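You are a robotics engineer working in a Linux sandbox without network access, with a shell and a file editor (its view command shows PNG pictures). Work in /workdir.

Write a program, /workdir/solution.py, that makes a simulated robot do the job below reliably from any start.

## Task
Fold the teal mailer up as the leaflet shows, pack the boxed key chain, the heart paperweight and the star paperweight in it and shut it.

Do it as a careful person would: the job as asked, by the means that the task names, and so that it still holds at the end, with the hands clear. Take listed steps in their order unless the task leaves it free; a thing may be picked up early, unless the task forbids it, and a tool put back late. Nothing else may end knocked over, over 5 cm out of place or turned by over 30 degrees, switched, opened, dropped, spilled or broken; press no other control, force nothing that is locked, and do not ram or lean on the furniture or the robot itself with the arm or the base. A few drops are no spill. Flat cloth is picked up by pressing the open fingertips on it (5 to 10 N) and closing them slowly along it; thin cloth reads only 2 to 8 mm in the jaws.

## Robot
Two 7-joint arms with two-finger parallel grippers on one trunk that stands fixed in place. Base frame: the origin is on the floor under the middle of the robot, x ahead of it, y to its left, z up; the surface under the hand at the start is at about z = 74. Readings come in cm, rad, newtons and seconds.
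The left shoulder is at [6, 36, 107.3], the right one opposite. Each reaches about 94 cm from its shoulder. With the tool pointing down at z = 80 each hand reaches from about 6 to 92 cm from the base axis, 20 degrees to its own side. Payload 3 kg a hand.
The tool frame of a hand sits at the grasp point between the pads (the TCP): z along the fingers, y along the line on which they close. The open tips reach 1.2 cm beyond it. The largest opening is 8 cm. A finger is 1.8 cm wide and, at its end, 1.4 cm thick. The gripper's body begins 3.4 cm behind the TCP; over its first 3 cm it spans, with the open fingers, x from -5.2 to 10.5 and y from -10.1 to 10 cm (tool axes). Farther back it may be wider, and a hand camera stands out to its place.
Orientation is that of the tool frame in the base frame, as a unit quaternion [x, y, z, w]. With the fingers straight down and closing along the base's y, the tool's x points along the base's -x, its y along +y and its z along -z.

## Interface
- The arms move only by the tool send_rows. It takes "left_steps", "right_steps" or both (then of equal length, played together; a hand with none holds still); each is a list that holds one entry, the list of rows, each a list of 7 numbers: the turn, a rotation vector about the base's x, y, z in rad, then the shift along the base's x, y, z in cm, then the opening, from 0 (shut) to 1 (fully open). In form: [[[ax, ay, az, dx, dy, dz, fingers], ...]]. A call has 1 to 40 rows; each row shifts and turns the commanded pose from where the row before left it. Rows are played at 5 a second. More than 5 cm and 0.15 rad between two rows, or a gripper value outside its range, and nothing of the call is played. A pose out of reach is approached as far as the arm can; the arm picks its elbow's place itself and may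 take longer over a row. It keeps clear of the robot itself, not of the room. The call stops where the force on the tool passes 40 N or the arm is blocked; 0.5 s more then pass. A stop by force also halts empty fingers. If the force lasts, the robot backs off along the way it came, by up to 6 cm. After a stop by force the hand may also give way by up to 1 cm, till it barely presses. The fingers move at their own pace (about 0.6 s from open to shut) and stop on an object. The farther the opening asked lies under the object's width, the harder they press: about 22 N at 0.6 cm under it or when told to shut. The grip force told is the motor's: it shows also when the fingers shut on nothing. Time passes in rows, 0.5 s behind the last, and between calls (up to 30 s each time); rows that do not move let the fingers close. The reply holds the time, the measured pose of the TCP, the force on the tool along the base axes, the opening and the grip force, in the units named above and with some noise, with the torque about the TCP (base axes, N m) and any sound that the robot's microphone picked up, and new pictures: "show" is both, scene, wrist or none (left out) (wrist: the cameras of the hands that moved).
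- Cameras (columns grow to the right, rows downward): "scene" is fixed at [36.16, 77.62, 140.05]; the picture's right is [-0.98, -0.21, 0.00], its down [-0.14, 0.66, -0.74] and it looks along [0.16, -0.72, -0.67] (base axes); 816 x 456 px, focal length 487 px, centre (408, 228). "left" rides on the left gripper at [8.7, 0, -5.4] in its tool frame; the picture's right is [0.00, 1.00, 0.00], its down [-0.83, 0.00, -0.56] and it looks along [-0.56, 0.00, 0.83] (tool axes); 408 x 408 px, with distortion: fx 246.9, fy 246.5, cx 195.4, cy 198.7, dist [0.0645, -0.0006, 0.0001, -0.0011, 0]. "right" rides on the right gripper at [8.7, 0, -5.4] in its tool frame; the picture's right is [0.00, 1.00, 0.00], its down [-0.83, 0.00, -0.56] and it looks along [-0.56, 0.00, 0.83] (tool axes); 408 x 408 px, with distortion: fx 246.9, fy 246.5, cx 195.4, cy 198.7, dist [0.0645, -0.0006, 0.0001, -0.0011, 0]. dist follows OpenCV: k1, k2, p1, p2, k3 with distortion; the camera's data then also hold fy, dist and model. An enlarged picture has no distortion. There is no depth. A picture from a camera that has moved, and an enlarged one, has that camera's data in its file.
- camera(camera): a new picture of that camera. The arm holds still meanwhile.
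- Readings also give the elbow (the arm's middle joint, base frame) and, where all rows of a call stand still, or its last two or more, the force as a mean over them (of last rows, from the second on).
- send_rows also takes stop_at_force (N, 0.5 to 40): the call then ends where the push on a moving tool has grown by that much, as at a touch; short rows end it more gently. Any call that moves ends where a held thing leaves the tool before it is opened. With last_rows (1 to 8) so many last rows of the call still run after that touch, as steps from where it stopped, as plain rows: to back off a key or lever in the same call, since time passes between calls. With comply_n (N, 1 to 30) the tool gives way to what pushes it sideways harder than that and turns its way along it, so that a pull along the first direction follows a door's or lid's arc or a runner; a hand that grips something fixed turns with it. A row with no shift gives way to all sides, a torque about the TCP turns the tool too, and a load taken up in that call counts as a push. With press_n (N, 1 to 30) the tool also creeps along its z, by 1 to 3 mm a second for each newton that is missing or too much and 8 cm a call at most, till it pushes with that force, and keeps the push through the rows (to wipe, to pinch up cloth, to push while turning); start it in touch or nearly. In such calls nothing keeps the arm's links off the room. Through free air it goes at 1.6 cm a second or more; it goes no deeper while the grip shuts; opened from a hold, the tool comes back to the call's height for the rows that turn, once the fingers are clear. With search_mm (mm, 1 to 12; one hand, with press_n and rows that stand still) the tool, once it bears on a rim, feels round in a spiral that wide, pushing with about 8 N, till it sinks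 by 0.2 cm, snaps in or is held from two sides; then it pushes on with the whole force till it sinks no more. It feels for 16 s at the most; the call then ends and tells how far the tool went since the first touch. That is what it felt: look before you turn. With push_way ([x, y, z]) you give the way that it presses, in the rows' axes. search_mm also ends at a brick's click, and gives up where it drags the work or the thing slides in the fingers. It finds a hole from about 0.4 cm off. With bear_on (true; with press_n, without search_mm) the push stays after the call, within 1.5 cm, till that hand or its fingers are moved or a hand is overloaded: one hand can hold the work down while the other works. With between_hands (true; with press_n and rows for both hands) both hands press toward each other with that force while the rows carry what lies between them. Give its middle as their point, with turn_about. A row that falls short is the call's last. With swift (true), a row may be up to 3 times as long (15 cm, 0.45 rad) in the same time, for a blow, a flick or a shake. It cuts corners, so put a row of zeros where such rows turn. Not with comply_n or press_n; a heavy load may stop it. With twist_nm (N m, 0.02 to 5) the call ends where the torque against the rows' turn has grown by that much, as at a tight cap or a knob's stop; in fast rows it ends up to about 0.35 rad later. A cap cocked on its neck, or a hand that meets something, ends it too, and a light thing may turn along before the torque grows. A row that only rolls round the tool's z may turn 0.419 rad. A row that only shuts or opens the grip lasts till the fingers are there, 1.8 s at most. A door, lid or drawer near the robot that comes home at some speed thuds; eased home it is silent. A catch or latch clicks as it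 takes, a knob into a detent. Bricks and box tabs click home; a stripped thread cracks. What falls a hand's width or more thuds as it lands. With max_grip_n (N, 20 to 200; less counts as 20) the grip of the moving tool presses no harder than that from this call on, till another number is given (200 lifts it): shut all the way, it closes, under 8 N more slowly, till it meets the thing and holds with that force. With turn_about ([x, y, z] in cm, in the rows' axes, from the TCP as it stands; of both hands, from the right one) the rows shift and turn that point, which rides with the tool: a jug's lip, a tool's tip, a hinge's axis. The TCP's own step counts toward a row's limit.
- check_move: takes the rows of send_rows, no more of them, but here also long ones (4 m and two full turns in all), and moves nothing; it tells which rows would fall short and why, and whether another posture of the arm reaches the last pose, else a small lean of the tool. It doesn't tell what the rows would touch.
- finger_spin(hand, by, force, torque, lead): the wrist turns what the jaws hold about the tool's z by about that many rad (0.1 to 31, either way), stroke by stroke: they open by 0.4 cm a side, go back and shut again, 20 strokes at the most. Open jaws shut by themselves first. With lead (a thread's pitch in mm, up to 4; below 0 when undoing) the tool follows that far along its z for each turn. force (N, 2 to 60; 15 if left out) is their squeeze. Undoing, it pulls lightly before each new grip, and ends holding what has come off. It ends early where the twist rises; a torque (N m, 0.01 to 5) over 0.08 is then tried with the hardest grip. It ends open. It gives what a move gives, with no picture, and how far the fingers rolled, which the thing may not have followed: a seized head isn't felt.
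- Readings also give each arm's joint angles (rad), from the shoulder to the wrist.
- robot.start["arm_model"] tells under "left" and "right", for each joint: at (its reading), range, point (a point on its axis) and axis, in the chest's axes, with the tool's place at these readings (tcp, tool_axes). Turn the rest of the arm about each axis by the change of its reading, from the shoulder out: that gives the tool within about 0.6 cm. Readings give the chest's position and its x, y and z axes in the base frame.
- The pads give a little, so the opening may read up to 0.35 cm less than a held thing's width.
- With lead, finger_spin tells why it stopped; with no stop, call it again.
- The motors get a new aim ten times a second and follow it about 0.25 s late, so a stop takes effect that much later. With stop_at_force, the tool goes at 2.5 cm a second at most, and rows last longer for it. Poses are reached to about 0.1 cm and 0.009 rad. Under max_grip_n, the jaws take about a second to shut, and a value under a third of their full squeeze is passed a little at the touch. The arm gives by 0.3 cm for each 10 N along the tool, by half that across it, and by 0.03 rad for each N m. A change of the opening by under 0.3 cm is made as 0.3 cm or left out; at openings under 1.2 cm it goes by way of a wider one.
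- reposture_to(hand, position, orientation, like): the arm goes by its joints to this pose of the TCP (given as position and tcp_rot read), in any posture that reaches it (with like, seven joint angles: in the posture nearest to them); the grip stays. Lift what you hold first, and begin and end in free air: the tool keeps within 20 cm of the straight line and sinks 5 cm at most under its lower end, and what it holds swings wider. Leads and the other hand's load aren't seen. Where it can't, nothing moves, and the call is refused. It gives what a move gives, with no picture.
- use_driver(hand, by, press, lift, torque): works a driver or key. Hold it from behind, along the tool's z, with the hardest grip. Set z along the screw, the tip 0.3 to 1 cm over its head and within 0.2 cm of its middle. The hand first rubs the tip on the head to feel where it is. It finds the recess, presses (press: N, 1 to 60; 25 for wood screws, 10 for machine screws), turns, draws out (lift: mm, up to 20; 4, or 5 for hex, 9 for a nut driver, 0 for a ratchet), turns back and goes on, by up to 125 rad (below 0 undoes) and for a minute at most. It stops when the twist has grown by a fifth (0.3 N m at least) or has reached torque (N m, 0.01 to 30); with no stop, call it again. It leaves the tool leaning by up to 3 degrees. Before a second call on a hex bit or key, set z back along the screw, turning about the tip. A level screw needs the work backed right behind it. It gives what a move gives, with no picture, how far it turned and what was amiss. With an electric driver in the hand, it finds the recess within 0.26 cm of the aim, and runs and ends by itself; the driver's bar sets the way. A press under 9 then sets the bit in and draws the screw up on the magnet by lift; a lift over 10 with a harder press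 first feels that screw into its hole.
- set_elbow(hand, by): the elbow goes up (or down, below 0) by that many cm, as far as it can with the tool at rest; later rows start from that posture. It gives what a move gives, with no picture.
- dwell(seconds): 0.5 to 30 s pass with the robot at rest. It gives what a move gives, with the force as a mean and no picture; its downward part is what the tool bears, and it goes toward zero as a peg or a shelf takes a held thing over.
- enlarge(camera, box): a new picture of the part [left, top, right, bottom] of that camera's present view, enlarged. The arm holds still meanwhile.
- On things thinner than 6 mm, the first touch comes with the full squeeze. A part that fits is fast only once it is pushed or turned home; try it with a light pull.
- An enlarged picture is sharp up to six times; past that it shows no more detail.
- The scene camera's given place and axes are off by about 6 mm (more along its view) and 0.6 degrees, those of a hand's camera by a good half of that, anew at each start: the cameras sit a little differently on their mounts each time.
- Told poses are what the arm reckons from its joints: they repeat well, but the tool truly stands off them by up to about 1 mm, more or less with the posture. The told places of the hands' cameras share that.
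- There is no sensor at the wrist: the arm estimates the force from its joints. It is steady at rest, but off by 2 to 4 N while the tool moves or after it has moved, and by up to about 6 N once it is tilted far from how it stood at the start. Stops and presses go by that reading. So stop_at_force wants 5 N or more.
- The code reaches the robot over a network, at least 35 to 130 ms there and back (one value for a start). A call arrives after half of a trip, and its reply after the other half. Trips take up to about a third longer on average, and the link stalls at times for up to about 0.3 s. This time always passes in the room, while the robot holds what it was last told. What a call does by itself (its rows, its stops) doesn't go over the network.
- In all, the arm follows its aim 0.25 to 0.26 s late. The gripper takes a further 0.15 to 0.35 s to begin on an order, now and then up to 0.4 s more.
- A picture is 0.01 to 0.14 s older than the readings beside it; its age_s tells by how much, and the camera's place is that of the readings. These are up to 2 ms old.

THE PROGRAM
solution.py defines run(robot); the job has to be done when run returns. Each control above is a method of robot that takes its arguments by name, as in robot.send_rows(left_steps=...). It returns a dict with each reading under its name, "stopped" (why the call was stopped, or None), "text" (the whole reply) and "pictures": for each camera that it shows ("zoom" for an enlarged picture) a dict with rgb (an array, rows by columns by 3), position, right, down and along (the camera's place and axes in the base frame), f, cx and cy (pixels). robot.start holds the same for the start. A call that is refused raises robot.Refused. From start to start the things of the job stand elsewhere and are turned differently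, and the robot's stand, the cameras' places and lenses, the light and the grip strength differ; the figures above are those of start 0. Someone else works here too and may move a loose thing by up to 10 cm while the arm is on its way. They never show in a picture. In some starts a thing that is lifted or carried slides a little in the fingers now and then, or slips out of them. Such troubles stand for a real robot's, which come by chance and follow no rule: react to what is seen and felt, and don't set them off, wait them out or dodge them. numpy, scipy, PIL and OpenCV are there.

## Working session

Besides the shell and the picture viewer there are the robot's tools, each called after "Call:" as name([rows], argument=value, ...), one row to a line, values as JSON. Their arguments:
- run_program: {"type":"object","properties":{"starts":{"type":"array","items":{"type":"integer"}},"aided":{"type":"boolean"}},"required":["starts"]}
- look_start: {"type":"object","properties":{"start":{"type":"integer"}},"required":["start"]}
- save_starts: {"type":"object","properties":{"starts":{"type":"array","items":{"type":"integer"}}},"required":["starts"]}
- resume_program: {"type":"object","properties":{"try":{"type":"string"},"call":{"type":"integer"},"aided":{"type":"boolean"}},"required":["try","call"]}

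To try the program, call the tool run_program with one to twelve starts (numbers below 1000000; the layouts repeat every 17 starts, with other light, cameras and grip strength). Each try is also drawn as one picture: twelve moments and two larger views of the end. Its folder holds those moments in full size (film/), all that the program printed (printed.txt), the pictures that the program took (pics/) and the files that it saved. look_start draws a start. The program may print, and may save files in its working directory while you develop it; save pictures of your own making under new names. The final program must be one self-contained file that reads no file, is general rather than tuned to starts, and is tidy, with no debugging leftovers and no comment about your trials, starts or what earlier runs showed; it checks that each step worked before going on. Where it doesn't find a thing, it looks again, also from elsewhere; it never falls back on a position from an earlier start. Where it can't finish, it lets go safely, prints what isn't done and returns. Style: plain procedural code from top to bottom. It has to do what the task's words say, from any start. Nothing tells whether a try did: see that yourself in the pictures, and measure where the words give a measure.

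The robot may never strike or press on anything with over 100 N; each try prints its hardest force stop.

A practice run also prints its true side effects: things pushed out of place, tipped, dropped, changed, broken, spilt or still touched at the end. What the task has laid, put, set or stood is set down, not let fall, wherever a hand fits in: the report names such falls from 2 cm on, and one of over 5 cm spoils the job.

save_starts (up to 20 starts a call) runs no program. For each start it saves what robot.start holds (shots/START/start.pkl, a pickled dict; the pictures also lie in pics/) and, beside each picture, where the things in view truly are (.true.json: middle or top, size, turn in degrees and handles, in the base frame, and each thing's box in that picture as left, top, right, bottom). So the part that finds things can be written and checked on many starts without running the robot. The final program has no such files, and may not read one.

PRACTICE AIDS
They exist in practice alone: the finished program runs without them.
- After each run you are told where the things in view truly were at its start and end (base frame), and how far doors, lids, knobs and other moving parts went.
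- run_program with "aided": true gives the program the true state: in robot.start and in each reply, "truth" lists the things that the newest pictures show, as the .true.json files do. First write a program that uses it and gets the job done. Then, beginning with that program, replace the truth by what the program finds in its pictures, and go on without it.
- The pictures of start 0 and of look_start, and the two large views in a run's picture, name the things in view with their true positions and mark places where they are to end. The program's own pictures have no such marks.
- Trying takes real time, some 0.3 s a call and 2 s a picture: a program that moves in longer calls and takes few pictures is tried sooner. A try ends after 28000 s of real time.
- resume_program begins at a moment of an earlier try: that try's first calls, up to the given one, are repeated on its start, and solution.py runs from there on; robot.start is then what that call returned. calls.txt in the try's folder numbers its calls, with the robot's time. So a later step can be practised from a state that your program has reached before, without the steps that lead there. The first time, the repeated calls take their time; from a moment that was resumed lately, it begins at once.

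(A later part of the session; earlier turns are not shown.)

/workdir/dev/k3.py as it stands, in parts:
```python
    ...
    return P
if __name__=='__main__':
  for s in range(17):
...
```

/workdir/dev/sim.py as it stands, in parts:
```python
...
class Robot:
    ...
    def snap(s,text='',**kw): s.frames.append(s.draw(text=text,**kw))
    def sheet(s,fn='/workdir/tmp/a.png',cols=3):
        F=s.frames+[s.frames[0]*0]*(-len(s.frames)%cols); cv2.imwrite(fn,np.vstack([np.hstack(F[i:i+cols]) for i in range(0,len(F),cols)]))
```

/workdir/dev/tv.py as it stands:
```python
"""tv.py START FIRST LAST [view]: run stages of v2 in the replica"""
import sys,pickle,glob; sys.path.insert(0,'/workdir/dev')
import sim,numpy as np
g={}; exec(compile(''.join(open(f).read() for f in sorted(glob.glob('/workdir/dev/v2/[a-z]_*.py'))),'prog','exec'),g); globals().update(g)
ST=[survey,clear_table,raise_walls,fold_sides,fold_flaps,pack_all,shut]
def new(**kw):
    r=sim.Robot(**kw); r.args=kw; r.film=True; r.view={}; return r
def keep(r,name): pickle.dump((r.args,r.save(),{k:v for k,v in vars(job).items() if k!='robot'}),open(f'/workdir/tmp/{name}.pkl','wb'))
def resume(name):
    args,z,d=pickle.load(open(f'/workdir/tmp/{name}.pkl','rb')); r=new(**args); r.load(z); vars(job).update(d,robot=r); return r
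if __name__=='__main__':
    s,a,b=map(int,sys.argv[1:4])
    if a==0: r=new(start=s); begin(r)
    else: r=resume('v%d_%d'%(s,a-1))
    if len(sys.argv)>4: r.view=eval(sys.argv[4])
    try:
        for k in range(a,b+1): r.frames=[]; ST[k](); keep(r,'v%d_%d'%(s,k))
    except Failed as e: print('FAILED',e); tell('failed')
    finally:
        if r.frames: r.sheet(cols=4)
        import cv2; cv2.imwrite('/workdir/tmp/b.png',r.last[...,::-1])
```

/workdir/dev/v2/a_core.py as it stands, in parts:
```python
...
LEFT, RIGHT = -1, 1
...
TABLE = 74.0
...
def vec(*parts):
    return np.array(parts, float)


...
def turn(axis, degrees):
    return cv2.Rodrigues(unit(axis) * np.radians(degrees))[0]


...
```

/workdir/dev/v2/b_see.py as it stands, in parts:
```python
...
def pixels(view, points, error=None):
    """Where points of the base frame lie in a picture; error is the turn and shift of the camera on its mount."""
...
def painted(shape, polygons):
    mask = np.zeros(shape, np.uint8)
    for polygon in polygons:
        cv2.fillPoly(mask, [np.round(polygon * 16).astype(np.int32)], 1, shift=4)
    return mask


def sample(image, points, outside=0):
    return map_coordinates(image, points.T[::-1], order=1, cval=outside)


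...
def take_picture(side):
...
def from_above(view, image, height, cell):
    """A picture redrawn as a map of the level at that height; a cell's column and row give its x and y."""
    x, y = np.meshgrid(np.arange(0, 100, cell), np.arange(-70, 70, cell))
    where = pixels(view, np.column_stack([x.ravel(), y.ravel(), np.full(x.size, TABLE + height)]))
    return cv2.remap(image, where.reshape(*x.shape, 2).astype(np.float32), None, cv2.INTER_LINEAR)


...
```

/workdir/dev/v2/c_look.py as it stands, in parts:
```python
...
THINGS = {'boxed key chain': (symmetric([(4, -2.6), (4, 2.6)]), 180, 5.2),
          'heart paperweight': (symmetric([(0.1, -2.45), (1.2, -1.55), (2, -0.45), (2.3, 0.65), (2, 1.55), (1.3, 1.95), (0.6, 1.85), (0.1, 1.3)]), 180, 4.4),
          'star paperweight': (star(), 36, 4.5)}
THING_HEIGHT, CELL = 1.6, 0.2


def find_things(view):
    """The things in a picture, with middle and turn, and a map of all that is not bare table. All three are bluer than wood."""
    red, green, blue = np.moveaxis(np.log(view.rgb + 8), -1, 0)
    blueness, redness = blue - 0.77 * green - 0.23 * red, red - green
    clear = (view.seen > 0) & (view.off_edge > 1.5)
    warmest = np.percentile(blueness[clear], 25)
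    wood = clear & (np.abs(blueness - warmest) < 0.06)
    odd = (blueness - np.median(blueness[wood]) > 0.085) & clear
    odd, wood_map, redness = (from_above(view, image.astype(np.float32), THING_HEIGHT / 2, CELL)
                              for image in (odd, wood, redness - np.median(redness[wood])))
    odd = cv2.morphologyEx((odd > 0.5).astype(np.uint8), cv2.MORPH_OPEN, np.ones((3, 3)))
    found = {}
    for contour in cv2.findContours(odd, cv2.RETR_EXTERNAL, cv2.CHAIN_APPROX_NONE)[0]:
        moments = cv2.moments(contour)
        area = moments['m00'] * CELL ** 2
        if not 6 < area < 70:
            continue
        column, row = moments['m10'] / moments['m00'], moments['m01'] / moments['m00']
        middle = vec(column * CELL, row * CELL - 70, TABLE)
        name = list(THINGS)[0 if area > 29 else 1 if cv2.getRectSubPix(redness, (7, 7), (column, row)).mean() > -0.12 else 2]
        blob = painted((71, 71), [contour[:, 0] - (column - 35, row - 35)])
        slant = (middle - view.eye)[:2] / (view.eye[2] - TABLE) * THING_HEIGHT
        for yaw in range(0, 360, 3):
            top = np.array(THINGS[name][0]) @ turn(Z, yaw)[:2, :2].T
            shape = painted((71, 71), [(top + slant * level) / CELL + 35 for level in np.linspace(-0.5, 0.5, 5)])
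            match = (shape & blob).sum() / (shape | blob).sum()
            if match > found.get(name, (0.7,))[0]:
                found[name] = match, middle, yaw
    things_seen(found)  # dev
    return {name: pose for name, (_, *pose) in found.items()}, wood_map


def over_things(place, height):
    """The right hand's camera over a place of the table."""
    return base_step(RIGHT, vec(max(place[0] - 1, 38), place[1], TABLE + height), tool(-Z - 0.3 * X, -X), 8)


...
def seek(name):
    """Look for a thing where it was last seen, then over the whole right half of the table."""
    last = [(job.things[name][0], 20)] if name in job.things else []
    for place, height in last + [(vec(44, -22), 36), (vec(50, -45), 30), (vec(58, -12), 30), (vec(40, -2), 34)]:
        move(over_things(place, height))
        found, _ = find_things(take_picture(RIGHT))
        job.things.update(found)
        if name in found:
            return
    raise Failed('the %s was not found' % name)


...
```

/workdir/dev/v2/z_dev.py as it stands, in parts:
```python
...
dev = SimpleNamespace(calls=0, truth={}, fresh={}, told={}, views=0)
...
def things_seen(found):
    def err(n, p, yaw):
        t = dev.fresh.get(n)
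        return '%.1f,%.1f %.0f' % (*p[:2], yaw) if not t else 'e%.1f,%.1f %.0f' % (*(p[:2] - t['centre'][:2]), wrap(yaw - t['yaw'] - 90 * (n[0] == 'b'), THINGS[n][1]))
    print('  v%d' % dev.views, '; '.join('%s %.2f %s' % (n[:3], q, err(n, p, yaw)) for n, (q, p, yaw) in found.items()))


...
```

Call:
run_program(starts=[20,21,25,31], aided=true)

```text
start 20: the program ran to its end; ended at 90 s after 50 calls; force stops 1, the hardest at 40 N; side effects: none; picture: runs/049_start20/film.png
truly, at the start (base frame, cm): teal mailer middle [58.3, 14.6, 74.1], turned -5.0 degrees; boxed key chain middle [39.7, -19.4, 74.8], turned -108.0 degrees; teal mailer inside top [58.3, 15.0, 74.3], turned -5.0 degrees; heart paperweight middle [44.6, -5.2, 74.8], turned -130.0 degrees; star paperweight middle [56.8, -10.5, 74.8], turned 30.0 degrees; teal mailer left outer wall middle [44.9, 15.7, 74.1], turned to 0.0 degrees (shut 90.0, open 0.0); teal mailer left back ear middle [46.9, 25.3, 74.1], turned to 0.0 degrees (shut 90.0, open 0.0); teal mailer back wall middle [59.1, 24.4, 74.1], turned to -0.0 degrees (shut 90.0, open 0.0); teal mailer left wall top middle [40.9, 16.1, 74.1], turned to 0.0 degrees (shut 90.0, open 0.0); teal mailer left front ear middle [45.3, 6.0, 74.1], turned to -0.0 degrees (shut 90.0, open 0.0); teal mailer left inner wall middle [37.0, 16.4, 74.1], turned to 0.0 degrees (shut 90.0, open 0.0); teal mailer front wall middle [57.5, 4.8, 74.1], turned to 0.0 degrees (shut 90.0, open 0.0); teal mailer left lid wing middle [48.6, 34.9, 74.1], turned to 0.0 degrees (shut 90.0, open 0.0); teal mailer lid middle [60.0, 34.0, 74.1], turned to -0.0 degrees (shut 90.0, open 0.0); teal mailer right back ear middle [71.3, 23.2,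 74.1], turned to 0.0 degrees (shut 90.0, open 0.0); teal mailer right outer wall middle [71.8, 13.4, 74.1], turned to 0.0 degrees (shut 90.0, open 0.0)
truly, at the end (base frame, cm): teal mailer middle [56.3, 11.6, 74.2], turned -18.0 degrees; boxed key chain middle [48.3, -36.1, 74.8], turned -90.0 degrees; teal mailer inside top [56.4, 11.9, 74.3], turned -18.0 degrees; heart paperweight middle [48.6, -56.2, 74.8], turned -178.0 degrees; star paperweight middle [48.6, -45.6, 74.8], turned 36.0 degrees; teal mailer right back ear middle [70.9, 17.0, 74.2], turned to 0.0 degrees (shut 90.0, open 0.0); teal mailer right wall top middle [72.9, 6.2, 74.2], turned to -0.0 degrees (shut 90.0, open 0.0); teal mailer right inner wall middle [76.7, 5.0, 74.1], turned to 0.0 degrees (shut 90.0, open 0.0); teal mailer right outer wall middle [69.1, 7.4, 74.2], turned to 0.0 degrees (shut 90.0, open 0.0); teal mailer right lid wing middle [73.2, 26.5, 74.2], turned to 0.0 degrees (shut 90.0, open 0.0); teal mailer right front ear middle [65.0, -1.4, 74.2], turned to 0.0 degrees (shut 90.0, open 0.0); teal mailer back wall middle [59.3, 20.9, 74.1], turned to -0.0 degrees (shut 90.0, open 0.0); mailer leaflet middle [96.7, 19.3, 87.3], turned -90.0 degrees; teal mailer lid middle [62.3, 30.1, 74.2], turned to 0.0 degrees (shut 90.0, open 0.0); teal mailer front wall middle [53.3, 2.3, 74.2], turned to 0.0 degrees (shut 90.0, open 0.0); teal mailer tuck flap middle [65.2, 38.9, 74.2], turned to 0.0 degrees (shut 90.0, open 0.0)
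truly, parts that move: teal mailer left outer wall turns from 90 (shut) to 0 (open) degrees: 0 at the start, 0 to 0 on the way, 0 at the end; teal mailer left back ear turns from 90 (shut) to 0 (open) degrees: 0 at the start, 0 to 0 on the way, 0 at the end; teal mailer back wall turns from 90 (shut) to 0 (open) degrees: -0 at the start, -0 to -0 on the way, -0 at the end; teal mailer left wall top turns from 90 (shut) to 0 (open) degrees: 0 at the start, 0 to 0 on the way, 0 at the end; teal mailer left front ear turns from 90 (shut) to 0 (open) degrees: -0 at the start, -0 to -0 on the way, -0 at the end; teal mailer left inner wall turns from 90 (shut) to 0 (open) degrees: 0 at the start, 0 to 0 on the way, 0 at the end; teal mailer front wall turns from 90 (shut) to 0 (open) degrees: 0 at the start, 0 to 0 on the way, 0 at the end; teal mailer left lid wing turns from 90 (shut) to 0 (open) degrees: 0 at the start, 0 to 0 on the way, 0 at the end
  v1 q1.00 d 0.2,0.4,0.1 -0/0 
#11  22 survey: d -0.0,0.1,0.1 0/0 |  | L -1,-0,0 w8.00 R 0,-1,1 w8.00 
  v6 hea 0.77 e0.4,-0.1 -2; sta 0.89 e0.4,-0.1 0; box 0.96 e-0.0,0.0 0
  v7 hea 0.84 e0.5,0.1 1; sta 0.91 e0.5,-0.1 3; box 0.96 e0.2,0.0 0
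  v8 box 0.95 e0.4,-0.0 0
#20  35 gripped: d -0.0,0.1,0.1 0/0 |  | L 1,1,1 w8.00 R -1,-1,2 w5.12 
  v9 hea 0.92 e-0.0,-0.1 -5; sta 0.92 e0.2,-0.1 -3
  v10 sta 0.94 e0.2,-0.1 -3
#30  51 gripped: d -0.0,0.1,0.1 0/0 |  | L -1,-1,-1 w8.00 R -0,-1,1 w4.19 
  v11 hea 0.89 e0.4,-0.2 4
  v12 hea 0.94 e0.3,0.1 -5
#40  68 gripped: d -0.0,0.1,0.1 0/0 |  | L -2,-1,0 w8.00 R -1,-1,2 w4.26 
#44  77 cleared: d -0.0,0.1,0.1 0/0 |  | L -0,-0,-0 w8.00 R -0,-1,0 w7.97 
  v13 q1.00 d -0.2,-0.0,0.1 -0/0 
    stopped in row 10 (left hand): the force on the tool passed its limit at 40 N (the readings are from after the stop); the commanded pose is now the measured one
not done: a move was stopped: stopped in row 10 (left hand): the force on the tool passed its limit at 40 N (the readings are from after the stop); the commanded pose is now the measured one
#50  90 FAILED: d -1.9,-3.2,0.2 -13/0 |  | L -1,1,0 w0.00 R 0,0,-0 w7.97

start 21: the program ran to its end; ended at 50 s after 31 calls; force stops 0; side effects: none; picture: runs/049_start21/film.png
truly, at the start (base frame, cm): teal mailer middle [49.0, 21.5, 74.1], turned -158.0 degrees; boxed key chain middle [41.4, -21.9, 74.8], turned -139.0 degrees; teal mailer inside top [49.1, 21.2, 74.3], turned -158.0 degrees; heart paperweight middle [57.6, -22.0, 74.8], turned 151.0 degrees; star paperweight middle [64.3, -14.3, 74.8], turned 165.0 degrees; teal mailer front wall middle [45.4, 30.6, 74.1], turned to 0.0 degrees (shut 90.0, open 0.0); teal mailer left front ear middle [56.8, 35.0, 74.1], turned to -0.0 degrees (shut 90.0, open 0.0); teal mailer left outer wall middle [61.5, 26.5, 74.1], turned to 0.0 degrees (shut 90.0, open 0.0); teal mailer right front ear middle [34.0, 26.0, 74.1], turned to -0.0 degrees (shut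 90.0, open 0.0); teal mailer back wall middle [52.6, 12.4, 74.1], turned to -0.0 degrees (shut 90.0, open 0.0); teal mailer right outer wall middle [36.4, 16.6, 74.1], turned to -0.0 degrees (shut 90.0, open 0.0); blue t-shirt middle [76.3, -41.1, 76.2], its own corners (two of the hem, then the upper outer ends) [[75.7, -38.0, 74.1], [73.8, -40.3, 74.2], [79.0, -46.1, 74.1], [67.6, -39.5, 74.6]], the middle of its top edge [84.3, -39.8, 75.2], 25% lying open; teal mailer left wall top middle [65.2, 28.0, 74.1], turned to 0.0 degrees (shut 90.0, open 0.0); teal mailer left back ear middle [63.9, 17.1, 74.1], turned to 0.0 degrees (shut 90.0, open 0.0); teal mailer right wall top middle [32.7, 15.1, 74.1], turned to 0.0 degrees (shut 90.0, open 0.0); teal mailer right back ear middle [41.1, 8.0, 74.1], turned to 0.0 degrees (shut 90.0, open 0.0)
truly, at the end (base frame, cm): teal mailer middle [49.0, 21.5, 74.1], turned -158.0 degrees; boxed key chain middle [47.6, -15.4, 74.8], turned -141.0 degrees; teal mailer inside top [49.1, 21.2, 74.3], turned -158.0 degrees; heart paperweight middle [43.7, -36.0, 74.8], turned -179.0 degrees; star paperweight middle [64.3, -14.3, 74.8], turned 165.0 degrees; teal mailer right lid wing middle [45.5, -0.8, 74.1], turned to 0.0 degrees (shut 90.0, open 0.0); teal mailer tuck flap middle [59.6, -5.2, 74.1], turned to -0.0 degrees (shut 90.0, open 0.0); teal mailer lid middle [56.1, 3.5, 74.1], turned to -0.0 degrees (shut 90.0, open 0.0); teal mailer right back ear middle [41.1, 8.0, 74.1], turned to 0.0 degrees (shut 90.0, open 0.0); teal mailer back wall middle [52.6, 12.4, 74.1], turned to -0.0 degrees (shut 90.0, open 0.0); teal mailer right inner wall middle [29.1, 13.7, 74.1], turned to -0.0 degrees (shut 90.0, open 0.0);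 teal mailer right wall top middle [32.7, 15.1, 74.1], turned to 0.0 degrees (shut 90.0, open 0.0); teal mailer left lid wing middle [66.8, 7.7, 74.1], turned to 0.0 degrees (shut 90.0, open 0.0); teal mailer right outer wall middle [36.4, 16.6, 74.1], turned to -0.0 degrees (shut 90.0, open 0.0); blue t-shirt middle [76.3, -41.1, 76.2], its own corners (two of the hem, then the upper outer ends) [[75.7, -38.0, 74.1], [73.8, -40.3, 74.2], [79.0, -46.1, 74.1], [67.6, -39.5, 74.6]], the middle of its top edge [84.3, -39.8, 75.2], 25% lying open; teal mailer left front ear middle [56.8, 35.0, 74.1], turned to -0.0 degrees (shut 90.0, open 0.0)
truly, parts that move: teal mailer front wall turns from 90 (shut) to 0 (open) degrees: 0 at the start, 0 to 0 on the way, 0 at the end; teal mailer left front ear turns from 90 (shut) to 0 (open) degrees: -0 at the start, -0 to -0 on the way, -0 at the end; teal mailer left outer wall turns from 90 (shut) to 0 (open) degrees: 0 at the start, 0 to 0 on the way, 0 at the end; teal mailer right front ear turns from 90 (shut) to 0 (open) degrees: -0 at the start, -0 to -0 on the way, -0 at the end; teal mailer back wall turns from 90 (shut) to 0 (open) degrees: -0 at the start, -0 to -0 on the way, -0 at the end; teal mailer right outer wall turns from 90 (shut) to 0 (open) degrees: -0 at the start, -0 to -0 on the way, -0 at the end; teal mailer left wall top turns from 90 (shut) to 0 (open) degrees: 0 at the start, 0 to 0 on the way, 0 at the end; teal mailer left back ear turns from 90 (shut) to 0 (open) degrees: 0 at the start, 0 to 0 on the way, 0 at the end
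  v1 q1.00 d 0.0,-0.4,0.1 1/0 
#11  22 survey: d 0.1,-0.0,0.1 1/0 |  | L -3,2,-0 w8.00 R -0,-1,-1 w8.00 
  v6 sta 0.85 e0.6,0.2 0; hea 0.85 e0.3,-0.4 11; box 0.95 e0.1,-0.0 1
  v7 sta 0.90 e0.4,0.3 0; hea 0.89 e0.0,-0.3 5
  v8 sta 0.93 e0.5,0.6 0; hea 0.92 e0.1,-0.3 -1
#20  35 gripped: d 0.1,-0.0,0.1 1/0 |  | L -3,-0,-1 w8.00 R 1,-0,-1 w4.28 
  v9 sta 0.90 e1.0,0.4 3; box 0.97 e0.2,0.0 1; hea 0.90 e0.1,-0.8 -1
  v10 box 0.93 e0.3,-0.3 -2
#30  50 gripped: d 0.1,-0.0,0.1 1/0 |  | L -3,1,-2 w8.00 R -1,1,0 w3.25 
not done: the boxed key chain is not in the jaws
#31  50 FAILED: d 0.1,-0.0,0.1 1/0 |  | L -3,1,-2 w8.00 R -1,1,0 w3.25

start 25: the program ran to its end; ended at 89 s after 50 calls; force stops 1, the hardest at 40 N; side effects: none; picture: runs/049_start25/film.png
truly, at the start (base frame, cm): teal mailer middle [48.9, 12.3, 74.1], turned -33.0 degrees; boxed key chain middle [29.9, 1.9, 74.8], turned 104.0 degrees; teal mailer inside top [49.1, 12.6, 74.3], turned -33.0 degrees; heart paperweight middle [47.1, -15.8, 74.8], turned 2.0 degrees; star paperweight middle [37.9, -9.2, 74.8], turned 69.0 degrees; teal mailer lid middle [59.5, 28.6, 74.1], turned to -0.0 degrees (shut 90.0, open 0.0); teal mailer back wall middle [54.2, 20.5, 74.1], turned to -0.0 degrees (shut 90.0, open 0.0); teal mailer left lid wing middle [49.9, 34.8, 74.1], turned to 0.0 degrees (shut 90.0, open 0.0); teal mailer tuck flap middle [64.5, 36.4, 74.1], turned to -0.0 degrees (shut 90.0, open 0.0); teal mailer right lid wing middle [69.1, 22.4, 74.1], turned to 0.0 degrees (shut 90.0, open 0.0); teal mailer left back ear middle [43.9, 27.0, 74.1], turned to 0.0 degrees (shut 90.0, open 0.0); teal mailer right back ear middle [64.5, 13.7, 74.1], turned to 0.0 degrees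 (shut 90.0, open 0.0); teal mailer left outer wall middle [37.6, 19.6, 74.1], turned to 0.0 degrees (shut 90.0, open 0.0); teal mailer right outer wall middle [60.3, 4.9, 74.1], turned to 0.0 degrees (shut 90.0, open 0.0); blue t-shirt middle [71.3, -41.1, 76.2], its own corners (two of the hem, then the upper outer ends) [[70.7, -38.0, 74.1], [68.8, -40.3, 74.2], [74.0, -46.1, 74.1], [62.6, -39.5, 74.6]], the middle of its top edge [79.3, -39.8, 75.2], 25% lying open; teal mailer left wall top middle [34.2, 21.8, 74.1], turned to 0.0 degrees (shut 90.0, open 0.0)
truly, at the end (base frame, cm): teal mailer middle [48.5, 11.9, 74.1], turned -35.0 degrees; boxed key chain middle [44.2, -56.1, 74.8], turned 91.0 degrees; teal mailer inside top [48.7, 12.3, 74.3], turned -35.0 degrees; heart paperweight middle [44.1, -35.9, 74.8], turned -7.0 degrees; star paperweight middle [44.4, -46.3, 74.8], turned 76.0 degrees; teal mailer right back ear middle [64.1, 12.8, 74.2], turned to 0.0 degrees (shut 90.0, open 0.0); teal mailer right inner wall middle [66.0, -0.3, 74.2], turned to -0.0 degrees (shut 90.0, open 0.0); teal mailer right wall top middle [62.8, 1.9, 74.2], turned to -0.0 degrees (shut 90.0, open 0.0); teal mailer right outer wall middle [59.5, 4.2, 74.2], turned to 0.0 degrees (shut 90.0, open 0.0); teal mailer right lid wing middle [69.0, 21.3, 74.2], turned to 0.0 degrees (shut 90.0, open 0.0); teal mailer right front ear middle [53.0, -3.0, 74.2], turned to 0.0 degrees (shut 90.0, open 0.0); teal mailer back wall middle [54.1, 20.0, 74.1], turned to 0.0 degrees (shut 90.0, open 0.0); teal mailer lid middle [59.6, 27.9, 74.2], turned to 0.0 degrees (shut 90.0, open 0.0); teal mailer front wall middle [42.9, 3.9, 74.2], turned to 0.0 degrees (shut 90.0, open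 0.0); teal mailer tuck flap middle [64.9, 35.5, 74.2], turned to -0.0 degrees (shut 90.0, open 0.0); mailer leaflet middle [90.5, 26.7, 87.3], turned -98.0 degrees
truly, parts that move: teal mailer lid turns from 90 (shut) to 0 (open) degrees: -0 at the start, -0 to -0 on the way, 0 at the end; teal mailer back wall turns from 90 (shut) to 0 (open) degrees: -0 at the start, -0 to -0 on the way, 0 at the end; teal mailer left lid wing turns from 90 (shut) to 0 (open) degrees: 0 at the start, 0 to 0 on the way, 0 at the end; teal mailer tuck flap turns from 90 (shut) to 0 (open) degrees: -0 at the start, -0 to -0 on the way, -0 at the end; teal mailer right lid wing turns from 90 (shut) to 0 (open) degrees: 0 at the start, 0 to 0 on the way, 0 at the end; teal mailer left back ear turns from 90 (shut) to 0 (open) degrees: 0 at the start, 0 to 0 on the way, 0 at the end; teal mailer right back ear turns from 90 (shut) to 0 (open) degrees: 0 at the start, 0 to 0 on the way, 0 at the end; teal mailer left outer wall turns from 90 (shut) to 0 (open) degrees: 0 at the start, 0 to 0 on the way, 0 at the end
  v1 q1.00 d -1.0,-0.1,0.1 0/0 
#11  22 survey: d -0.2,-0.1,0.1 -0/0 |  | L -1,1,-0 w8.00 R -1,3,0 w8.00 
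  v6 box 0.86 e-0.0,0.4 4; hea 0.85 e0.2,0.2 -2; sta 0.88 e0.4,-0.0 0
  v7 sta 0.88 e0.4,0.1 -3; hea 0.89 e0.4,0.2 4
  v8 hea 0.93 e0.5,0.4 7
#20  35 gripped: d -0.2,-0.1,0.1 -0/0 |  | L -1,1,1 w8.00 R 1,2,0 w4.15 
  v9 box 0.92 e0.1,0.4 1; sta 0.90 e0.6,-0.1 0
  v10 sta 0.88 e0.6,-0.1 0
#30  50 gripped: d -0.2,-0.1,0.1 -0/0 |  | L 0,1,-0 w8.00 R 0,2,1 w4.15 
  v11 box 0.95 e0.1,0.0 1
  v12 box 0.94 e0.6,0.2 -2
#40  68 gripped: d -0.2,-0.1,0.1 -0/0 |  | L 0,1,2 w8.00 R 0,1,1 w5.12 
#44  78 cleared: d -0.2,-0.1,0.1 -0/0 |  | L 1,-0,1 w8.00 R 1,0,-1 w8.00 
  v13 q1.00 d -0.3,-0.1,0.1 -0/0 
    stopped in row 5 (left hand): the force on the tool passed its limit at 40 N (the readings are from after the stop); the commanded pose is now the measured one
not done: a move was stopped: stopped in row 5 (left hand): the force on the tool passed its limit at 40 N (the readings are from after the stop); the commanded pose is now the measured one
#50  89 FAILED: d -0.4,-0.7,0.1 -2/0 |  | L 1,1,-0 w0.15 R 1,2,0 w8.00

start 31: the program ran to its end; ended at 65 s after 43 calls; force stops 1, the hardest at 40 N; side effects: od star is still touched; picture: runs/049_start31/film.png
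truly, at the start (base frame, cm): teal mailer middle [38.9, 12.0, 74.1], turned -71.0 degrees; boxed key chain middle [35.0, -32.3, 74.8], turned -97.0 degrees; teal mailer inside top [39.3, 12.2, 74.3], turned -71.0 degrees; heart paperweight middle [55.3, -22.2, 74.8], turned -12.0 degrees; star paperweight middle [46.9, -18.8, 74.8], turned 95.0 degrees; mailer leaflet middle [86.0, 15.7, 87.3], turned -94.0 degrees; teal mailer tuck flap middle [66.0, 21.3, 74.1], turned to -0.0 degrees (shut 90.0, open 0.0); teal mailer lid middle [57.3, 18.3, 74.1], turned to -0.0 degrees (shut 90.0, open 0.0); teal mailer right lid wing middle [61.0, 7.5, 74.1], turned to 0.0 degrees (shut 90.0, open 0.0); teal mailer left lid wing middle [53.6, 29.2, 74.1], turned to 0.0 degrees (shut 90.0, open 0.0); teal mailer back wall middle [48.2, 15.2, 74.1], turned to -0.0 degrees (shut 90.0, open 0.0); teal mailer right back ear middle [52.0, 3.6, 74.1], turned to 0.0 degrees (shut 90.0, open 0.0); blue t-shirt middle [71.3, -56.1, 76.2], its own corners (two of the hem, then the upper outer ends) [[70.7, -53.0, 74.1], [68.8, -55.3, 74.2], [74.0, -61.1, 74.1], [62.6, -54.5, 74.6]], the middle of its top edge [79.3, -54.8, 75.2], 25% lying open; teal mailer right inner wall middle [45.8, -8.2, 74.1], turned to 0.0 degrees (shut 90.0, open 0.0); teal mailer left back ear middle [44.1, 26.8, 74.1], turned to 0.0 degrees (shut 90.0, open 0.0); teal mailer right wall top middle [44.6, -4.5, 74.1], turned to 0.0 degrees (shut 90.0, open 0.0)
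truly, at the end (base frame, cm): teal mailer middle [38.9, 12.0, 74.1], turned -71.0 degrees; boxed key chain middle [43.5, -36.0, 74.8], turned -90.0 degrees; teal mailer inside top [39.3, 12.2, 74.3], turned -71.0 degrees; heart paperweight middle [43.6, -45.9, 74.8], turned -3.0 degrees; star paperweight middle [43.6, -45.7, 76.4], turned 107.0 degrees; blue t-shirt middle [71.3, -56.1, 76.2], its own corners (two of the hem, then the upper outer ends) [[70.7, -53.0, 74.1], [68.8, -55.3, 74.2], [74.0, -61.1, 74.1], [62.6, -54.5, 74.6]], the middle of its top edge [79.3, -54.8, 75.2], 25% lying open; teal mailer right inner wall middle [45.8, -8.2, 74.1], turned to 0.0 degrees (shut 90.0, open 0.0); teal mailer right wall top middle [44.6, -4.5, 74.1], turned to 0.0 degrees (shut 90.0, open 0.0); teal mailer left inner wall middle [31.9, 32.3, 74.1], turned to 0.0 degrees (shut 90.0, open 0.0); teal mailer right front ear middle [33.7, -2.7, 74.1], turned to -0.0 degrees (shut 90.0, open 0.0)
truly, parts that move: teal mailer tuck flap turns from 90 (shut) to 0 (open) degrees: -0 at the start, -0 to -0 on the way, -0 at the end; teal mailer lid turns from 90 (shut) to 0 (open) degrees: -0 at the start, -0 to -0 on the way, -0 at the end; teal mailer right lid wing turns from 90 (shut) to 0 (open) degrees: 0 at the start, 0 to 0 on the way, 0 at the end; teal mailer left lid wing turns from 90 (shut) to 0 (open) degrees: 0 at the start, 0 to 0 on the way, 0 at the end; teal mailer back wall turns from 90 (shut) to 0 (open) degrees: -0 at the start, -0 to -0 on the way, -0 at the end; teal mailer right back ear turns from 90 (shut) to 0 (open) degrees: 0 at the start, 0 to 0 on the way, 0 at the end; teal mailer right inner wall turns from 90 (shut) to 0 (open) degrees: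 0 at the start, 0 to 0 on the way, 0 at the end; teal mailer left back ear turns from 90 (shut) to 0 (open) degrees: 0 at the start, 0 to 0 on the way, 0 at the end
  v1 q1.00 d 0.0,0.3,0.1 0/0 
#11  20 survey: d 0.1,-0.0,0.1 1/0 |  | L 0,0,0 w7.99 R -1,-2,-2 w7.99 
  v6 sta 0.88 e0.4,-0.0 -2; hea 0.85 e0.4,0.1 9; box 0.94 e-0.1,-0.2 -2
  v7 hea 0.70 e1.0,0.2 75; box 0.95 e0.2,-0.0 1
  v8 box 0.94 e0.6,-0.1 -2
#20  33 gripped: d 0.1,-0.0,0.1 1/0 |  | L 1,0,-1 w7.99 R -0,-2,-2 w5.13 
  v9 sta 0.88 e0.2,0.2 -2; hea 0.91 e0.3,0.4 -6; box 0.90 e-0.3,-0.4 0
  v10 hea 0.91 e0.4,0.3 3
#30  47 gripped: d 0.1,-0.0,0.1 1/0 |  | L 1,1,-0 w7.99 R 1,-1,-2 w4.27 
  v11 hea 0.73 e34.9,42.7 -36; sta 0.91 e0.4,0.0 1; box 0.80 e0.2,-0.5 -6
  v12 sta 0.94 e0.5,-0.0 -2
#40  61 gripped: d 0.1,-0.0,0.1 1/0 |  | L 2,-0,1 w7.99 R -1,-1,-1 w4.19 
    stopped in row 11 (right hand): the force on the tool passed its limit at 40 N (the readings are from after the stop); the commanded pose is now the measured one
not done: a move was stopped: stopped in row 11 (right hand): the force on the tool passed its limit at 40 N (the readings are from after the stop); the commanded pose is now the measured one
#43  65 FAILED: d 0.1,-0.0,0.1 1/0 |  | L 1,-0,-1 w7.99 R -1,-1,5 w4.19
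```

```bash
cd /workdir; ls runs/049_start25 | head -30; tail -6 runs/049_start25/calls.txt | cut -c1-400; cat > dev/vs.py <<'E'
"""vs.py cols width RUN:view ... -> tmp/a.png"""
import sys,pickle,glob,cv2,numpy as np
def path(spec):
    r,v=spec.split(':'); return glob.glob('/workdir/runs/%s*/**/view%02d.pkl'%(r.replace('_','_start'),int(v)),recursive=True)[0]
def load(spec):
    d=list(pickle.load(open(path(spec),'rb'))); d[1]['rgb']=cv2.imdecode(d[1]['rgb'],1); return d
def sheet(ims,cols,w):
    F=[cv2.resize(i,(w,w*i.shape[0]//i.shape[1]),interpolation=cv2.INTER_AREA) for i in ims]; F+=[F[0]*0]*(-len(F)%cols)
    cv2.imwrite('/workdir/tmp/a.png',np.vstack([np.hstack(F[i:i+cols]) for i in range(0,len(F),cols)]))
if __name__=='__main__':
    sheet([load(s)[1]['rgb'][...,::-1] for s in sys.argv[3:]],int(sys.argv[1]),int(sys.argv[2]))
E
python dev/vs.py 3 340 049_20:8 049_20:10 049_20:12 049_31:11 049_31:7 049_21:9
```

```text
calls.txt
film
film.png
pics
printed.txt
solution.py
view01.pkl
view02.pkl
view03.pkl
view04.pkl
view05.pkl
view06.pkl
view07.pkl
view08.pkl
view09.pkl
view10.pkl
view11.pkl
view12.pkl
view13.pkl
45 79.0 s send_rows
46 82.1 s send_rows
47 82.3 s camera
48 87.2 s send_rows
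49 88.7 s send_rows
50 88.8 s camera
```

View /workdir/tmp/a.png

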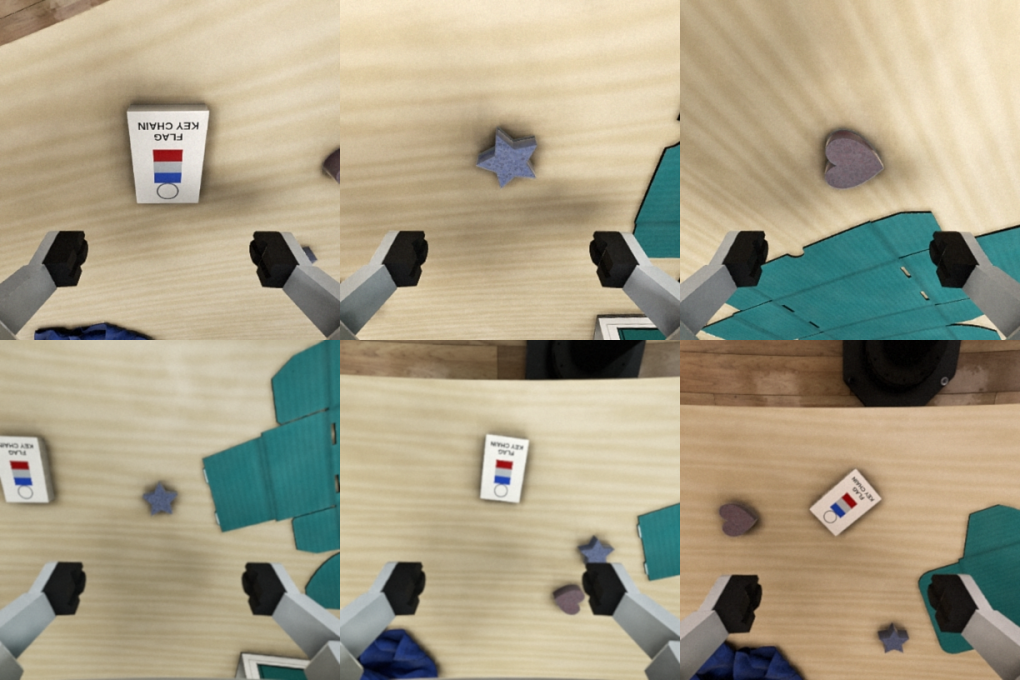

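```bash
cd /workdir/dev; python - <<'E'
s=open('v2/c_look.py').read()
a=s.index('def find_things'); b=s.index('def over_things')
s=s[:a]+'''def find_things(view):
    """The middle and turn of each thing that is wholly in a picture. The tops of all three are bluer than the wood."""
    red, green, blue = np.moveaxis(np.log(view.rgb + 8), -1, 0)
    blueness, redness = blue - 0.77 * green - 0.23 * red, red - green
    clear = (view.seen > 0) & (view.off_edge > 1.5)
    wood = clear & (np.abs(blueness - np.percentile(blueness[clear], 25)) < 0.06)
    odd = (blueness - np.median(blueness[wood]) > 0.085) & clear
    odd, seen, redness = (from_above(view, image.astype(np.float32), THING_HEIGHT, CELL)
                          for image in (odd, view.seen, redness - np.median(redness[wood])))
    odd = cv2.morphologyEx((odd > 0.5).astype(np.uint8), cv2.MORPH_OPEN, np.ones((3, 3)))
    seen, found = cv2.erode(seen, np.ones((3, 3))), {}
    for contour in cv2.findContours(odd, cv2.RETR_EXTERNAL, cv2.CHAIN_APPROX_NONE)[0]:
        moments, rim = cv2.moments(contour), contour[:, 0]
        area = moments['m00'] * CELL ** 2
        if not 6 < area < 60 or sample(seen, rim).mean() < 0.9:
            continue
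        centre = vec(moments['m10'], moments['m01']) / moments['m00']
        middle = vec(*(centre * CELL - (0, 70)), TABLE)
        if np.linalg.norm((middle - view.eye)[:2]) > 1.25 * (view.eye[2] - TABLE):
            continue
        name = list(THINGS)[0 if area > 29 else 1 if cv2.getRectSubPix(redness, (7, 7), tuple(centre)).mean() > -0.12 else 2]
        blob = painted((71, 71), [rim - centre + 35])
        for yaw in range(0, 360, 3):
            shape = painted((71, 71), [np.array(THINGS[name][0]) @ turn(Z, yaw)[:2, :2].T / CELL + 35])
            match = (shape & blob).sum() / (shape | blob).sum()
            if match > found.get(name, (0.72,))[0]:
                found[name] = match, middle, yaw
    things_seen(found)  # dev
    return {name: pose for name, (_, *pose) in found.items()}


'''+s[b:]
s=s.replace('found, _ = find_things','found = find_things').replace('THING_HEIGHT, CELL = 1.6, 0.2','THING_HEIGHT, CELL = 1.5, 0.2')
open('v2/c_look.py','w').write(s)
E
cat > vo.py <<'E'
"""offline use of saved views"""
import sys; sys.path.insert(0,'/workdir/dev')
from tv import *
import vs
class Fake:
    start={}
    def camera(s,camera): return dict(s.reading,text='',pictures={camera:s.picture},truth=[])
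def restore(spec):
    side,picture,reading,state,truth,calls=vs.load(spec); r=Fake(); r.reading,r.picture=reading,picture
    vars(job).update(state,robot=r,reading={}); g['keep_view']=lambda *a:0; v=take_picture(side); dev.fresh=truth; return v
if __name__=='__main__':
    for run in sys.argv[1:]:
        for k in range(6,40):
            try: v=restore('%s:%d'%(run,k))
            except IndexError: break
            if v.side==RIGHT: dev.views=k; print(run,'h%.0f'%(v.eye[2]-74),end=''); find_things(v)
E
python vo.py 049_20 049_21 049_25 049_31
```

```text
049_20 h44  v6 hea 0.88 e0.2,-0.3 -5; sta 0.74 e0.0,-0.3 3; box 0.97 e-0.1,-0.0 0
049_20 h28  v7 hea 0.86 e0.1,-0.3 -5; box 0.97 e-0.0,0.0 0
049_20 h14  v8 box 0.96 e-0.0,0.1 0
049_20 h28  v9 hea 0.93 e0.1,-0.2 1; sta 0.85 e-0.0,-0.2 -3
049_20 h15  v10 sta 0.75 e-0.2,-0.0 3
049_20 h28  v11 hea 0.96 e0.2,-0.2 4
049_20 h14  v12 hea 0.84 e0.0,-0.3 -5
049_21 h44  v6 hea 0.93 e-0.0,-0.4 -1; box 0.96 e-0.0,-0.1 -2
049_21 h28  v7 sta 0.75 e-0.0,0.1 0; hea 0.93 e-0.2,-0.3 5
049_21 h14  v8 hea 0.85 e-0.3,-0.1 -1
049_21 h28  v9 box 0.95 e0.0,0.0 1; hea 0.86 e-0.2,-0.4 5
049_21 h14  v10 box 0.96 e0.0,0.1 1
049_25 h44  v6 box 0.95 e0.1,0.0 1; sta 0.78 e0.4,-0.2 0; hea 0.92 e0.1,0.1 1
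049_25 h28  v7 sta 0.85 e0.4,-0.1 0; hea 0.94 e0.2,0.2 -5
049_25 h14  v8 hea 0.85 e0.1,0.3 -2
049_25 h28  v9 box 0.95 e0.2,0.1 1; sta 0.83 e0.4,-0.1 0
049_25 h14  v10 sta 0.76 e0.2,-0.1 0
049_25 h28  v11 box 0.95 e0.2,0.0 1
049_25 h14  v12 box 0.94 e0.1,0.1 1
049_31 h44  v6 sta 0.78 e0.2,-0.1 1; hea 0.90 e0.1,0.1 -6; box 0.96 e-0.1,-0.1 -2
049_31 h28  v7 box 0.96 e0.0,-0.0 -2
049_31 h15  v8 box 0.95 e0.2,-0.0 -2
049_31 h28  v9 sta 0.84 e0.2,0.2 -2; hea 0.93 e0.2,0.4 -6
049_31 h14  v10 hea 0.86 e-0.0,0.4 3
049_31 h28  v11 sta 0.83 e0.2,0.0 1
049_31 h14  v12 sta 0.74 e0.0,0.0 1
```

```bash
cd /workdir/dev; cat > dbg.py <<'E'
from vo import *
for name,specs in (('star paperweight',['049_20:10','049_25:10','049_31:12']),('heart paperweight',['049_20:12','049_21:8','049_25:8','049_31:10'])):
    acc=0
    for sp in specs:
        v=restore(sp); t=dev.fresh[name]
        r,gr,b=np.moveaxis(np.log(v.rgb+8),-1,0); bl=b-.77*gr-.23*r; odd=(bl-np.median(bl)>.085).astype(float)
        x,y=np.meshgrid(np.arange(-35,36)*.1,np.arange(-35,36)*.1); P=np.column_stack([x.ravel(),y.ravel(),0*x.ravel()])@turn(Z,t['yaw']).T+[*t['centre'][:2],75.5]
        m=sample(odd,pixels(v,P)).reshape(71,71); M=cv2.moments(m); c=(M['m10']/M['m00']-35,M['m01']/M['m00']-35); print(np.round(c,1),M['m00']/100)
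        acc=acc+cv2.warpAffine(m,np.array([[1,0,-c[0]],[0,1,-c[1]]]),(71,71))/len(specs)
    if name[0]=='h': acc=(acc+acc[:,::-1])/2
    C=max(cv2.findContours((acc>.5).astype(np.uint8),cv2.RETR_EXTERNAL,1)[0],key=len); P=(cv2.approxPolyDP(C,1.3,True)[:,0]-35)/10
    print(P.tolist() if name[0]=='h' else np.round(np.linalg.norm(P,axis=1),2))
E
python dbg.py
```

```text
[-2.4  0.8] 14.155679192263488
[ 0.1 -2.4] 13.903002182298223
[ 0.5 -0.2] 14.499455614392527
[2.69 1.62 2.33 2.51 1.7  2.52 2.5  1.64 2.28 2.5  2.43 1.61 2.66 1.7 ]
[1.  2.1] 15.822051395018098
[2.  2.3] 17.013119829310828
[1.6 3.6] 16.509724369433393
[-1.   4.1] 17.368572228411196
[[-0.1, -2.5], [-2.0, -0.9], [-2.5, 0.1], [-2.5, 1.0], [-2.2, 1.5], [-1.2, 1.9], [0.0, 1.5], [1.1, 1.9], [2.2, 1.5], [2.5, 1.0], [2.6, 0.5], [2.0, -0.9], [1.0, -1.9]]
```

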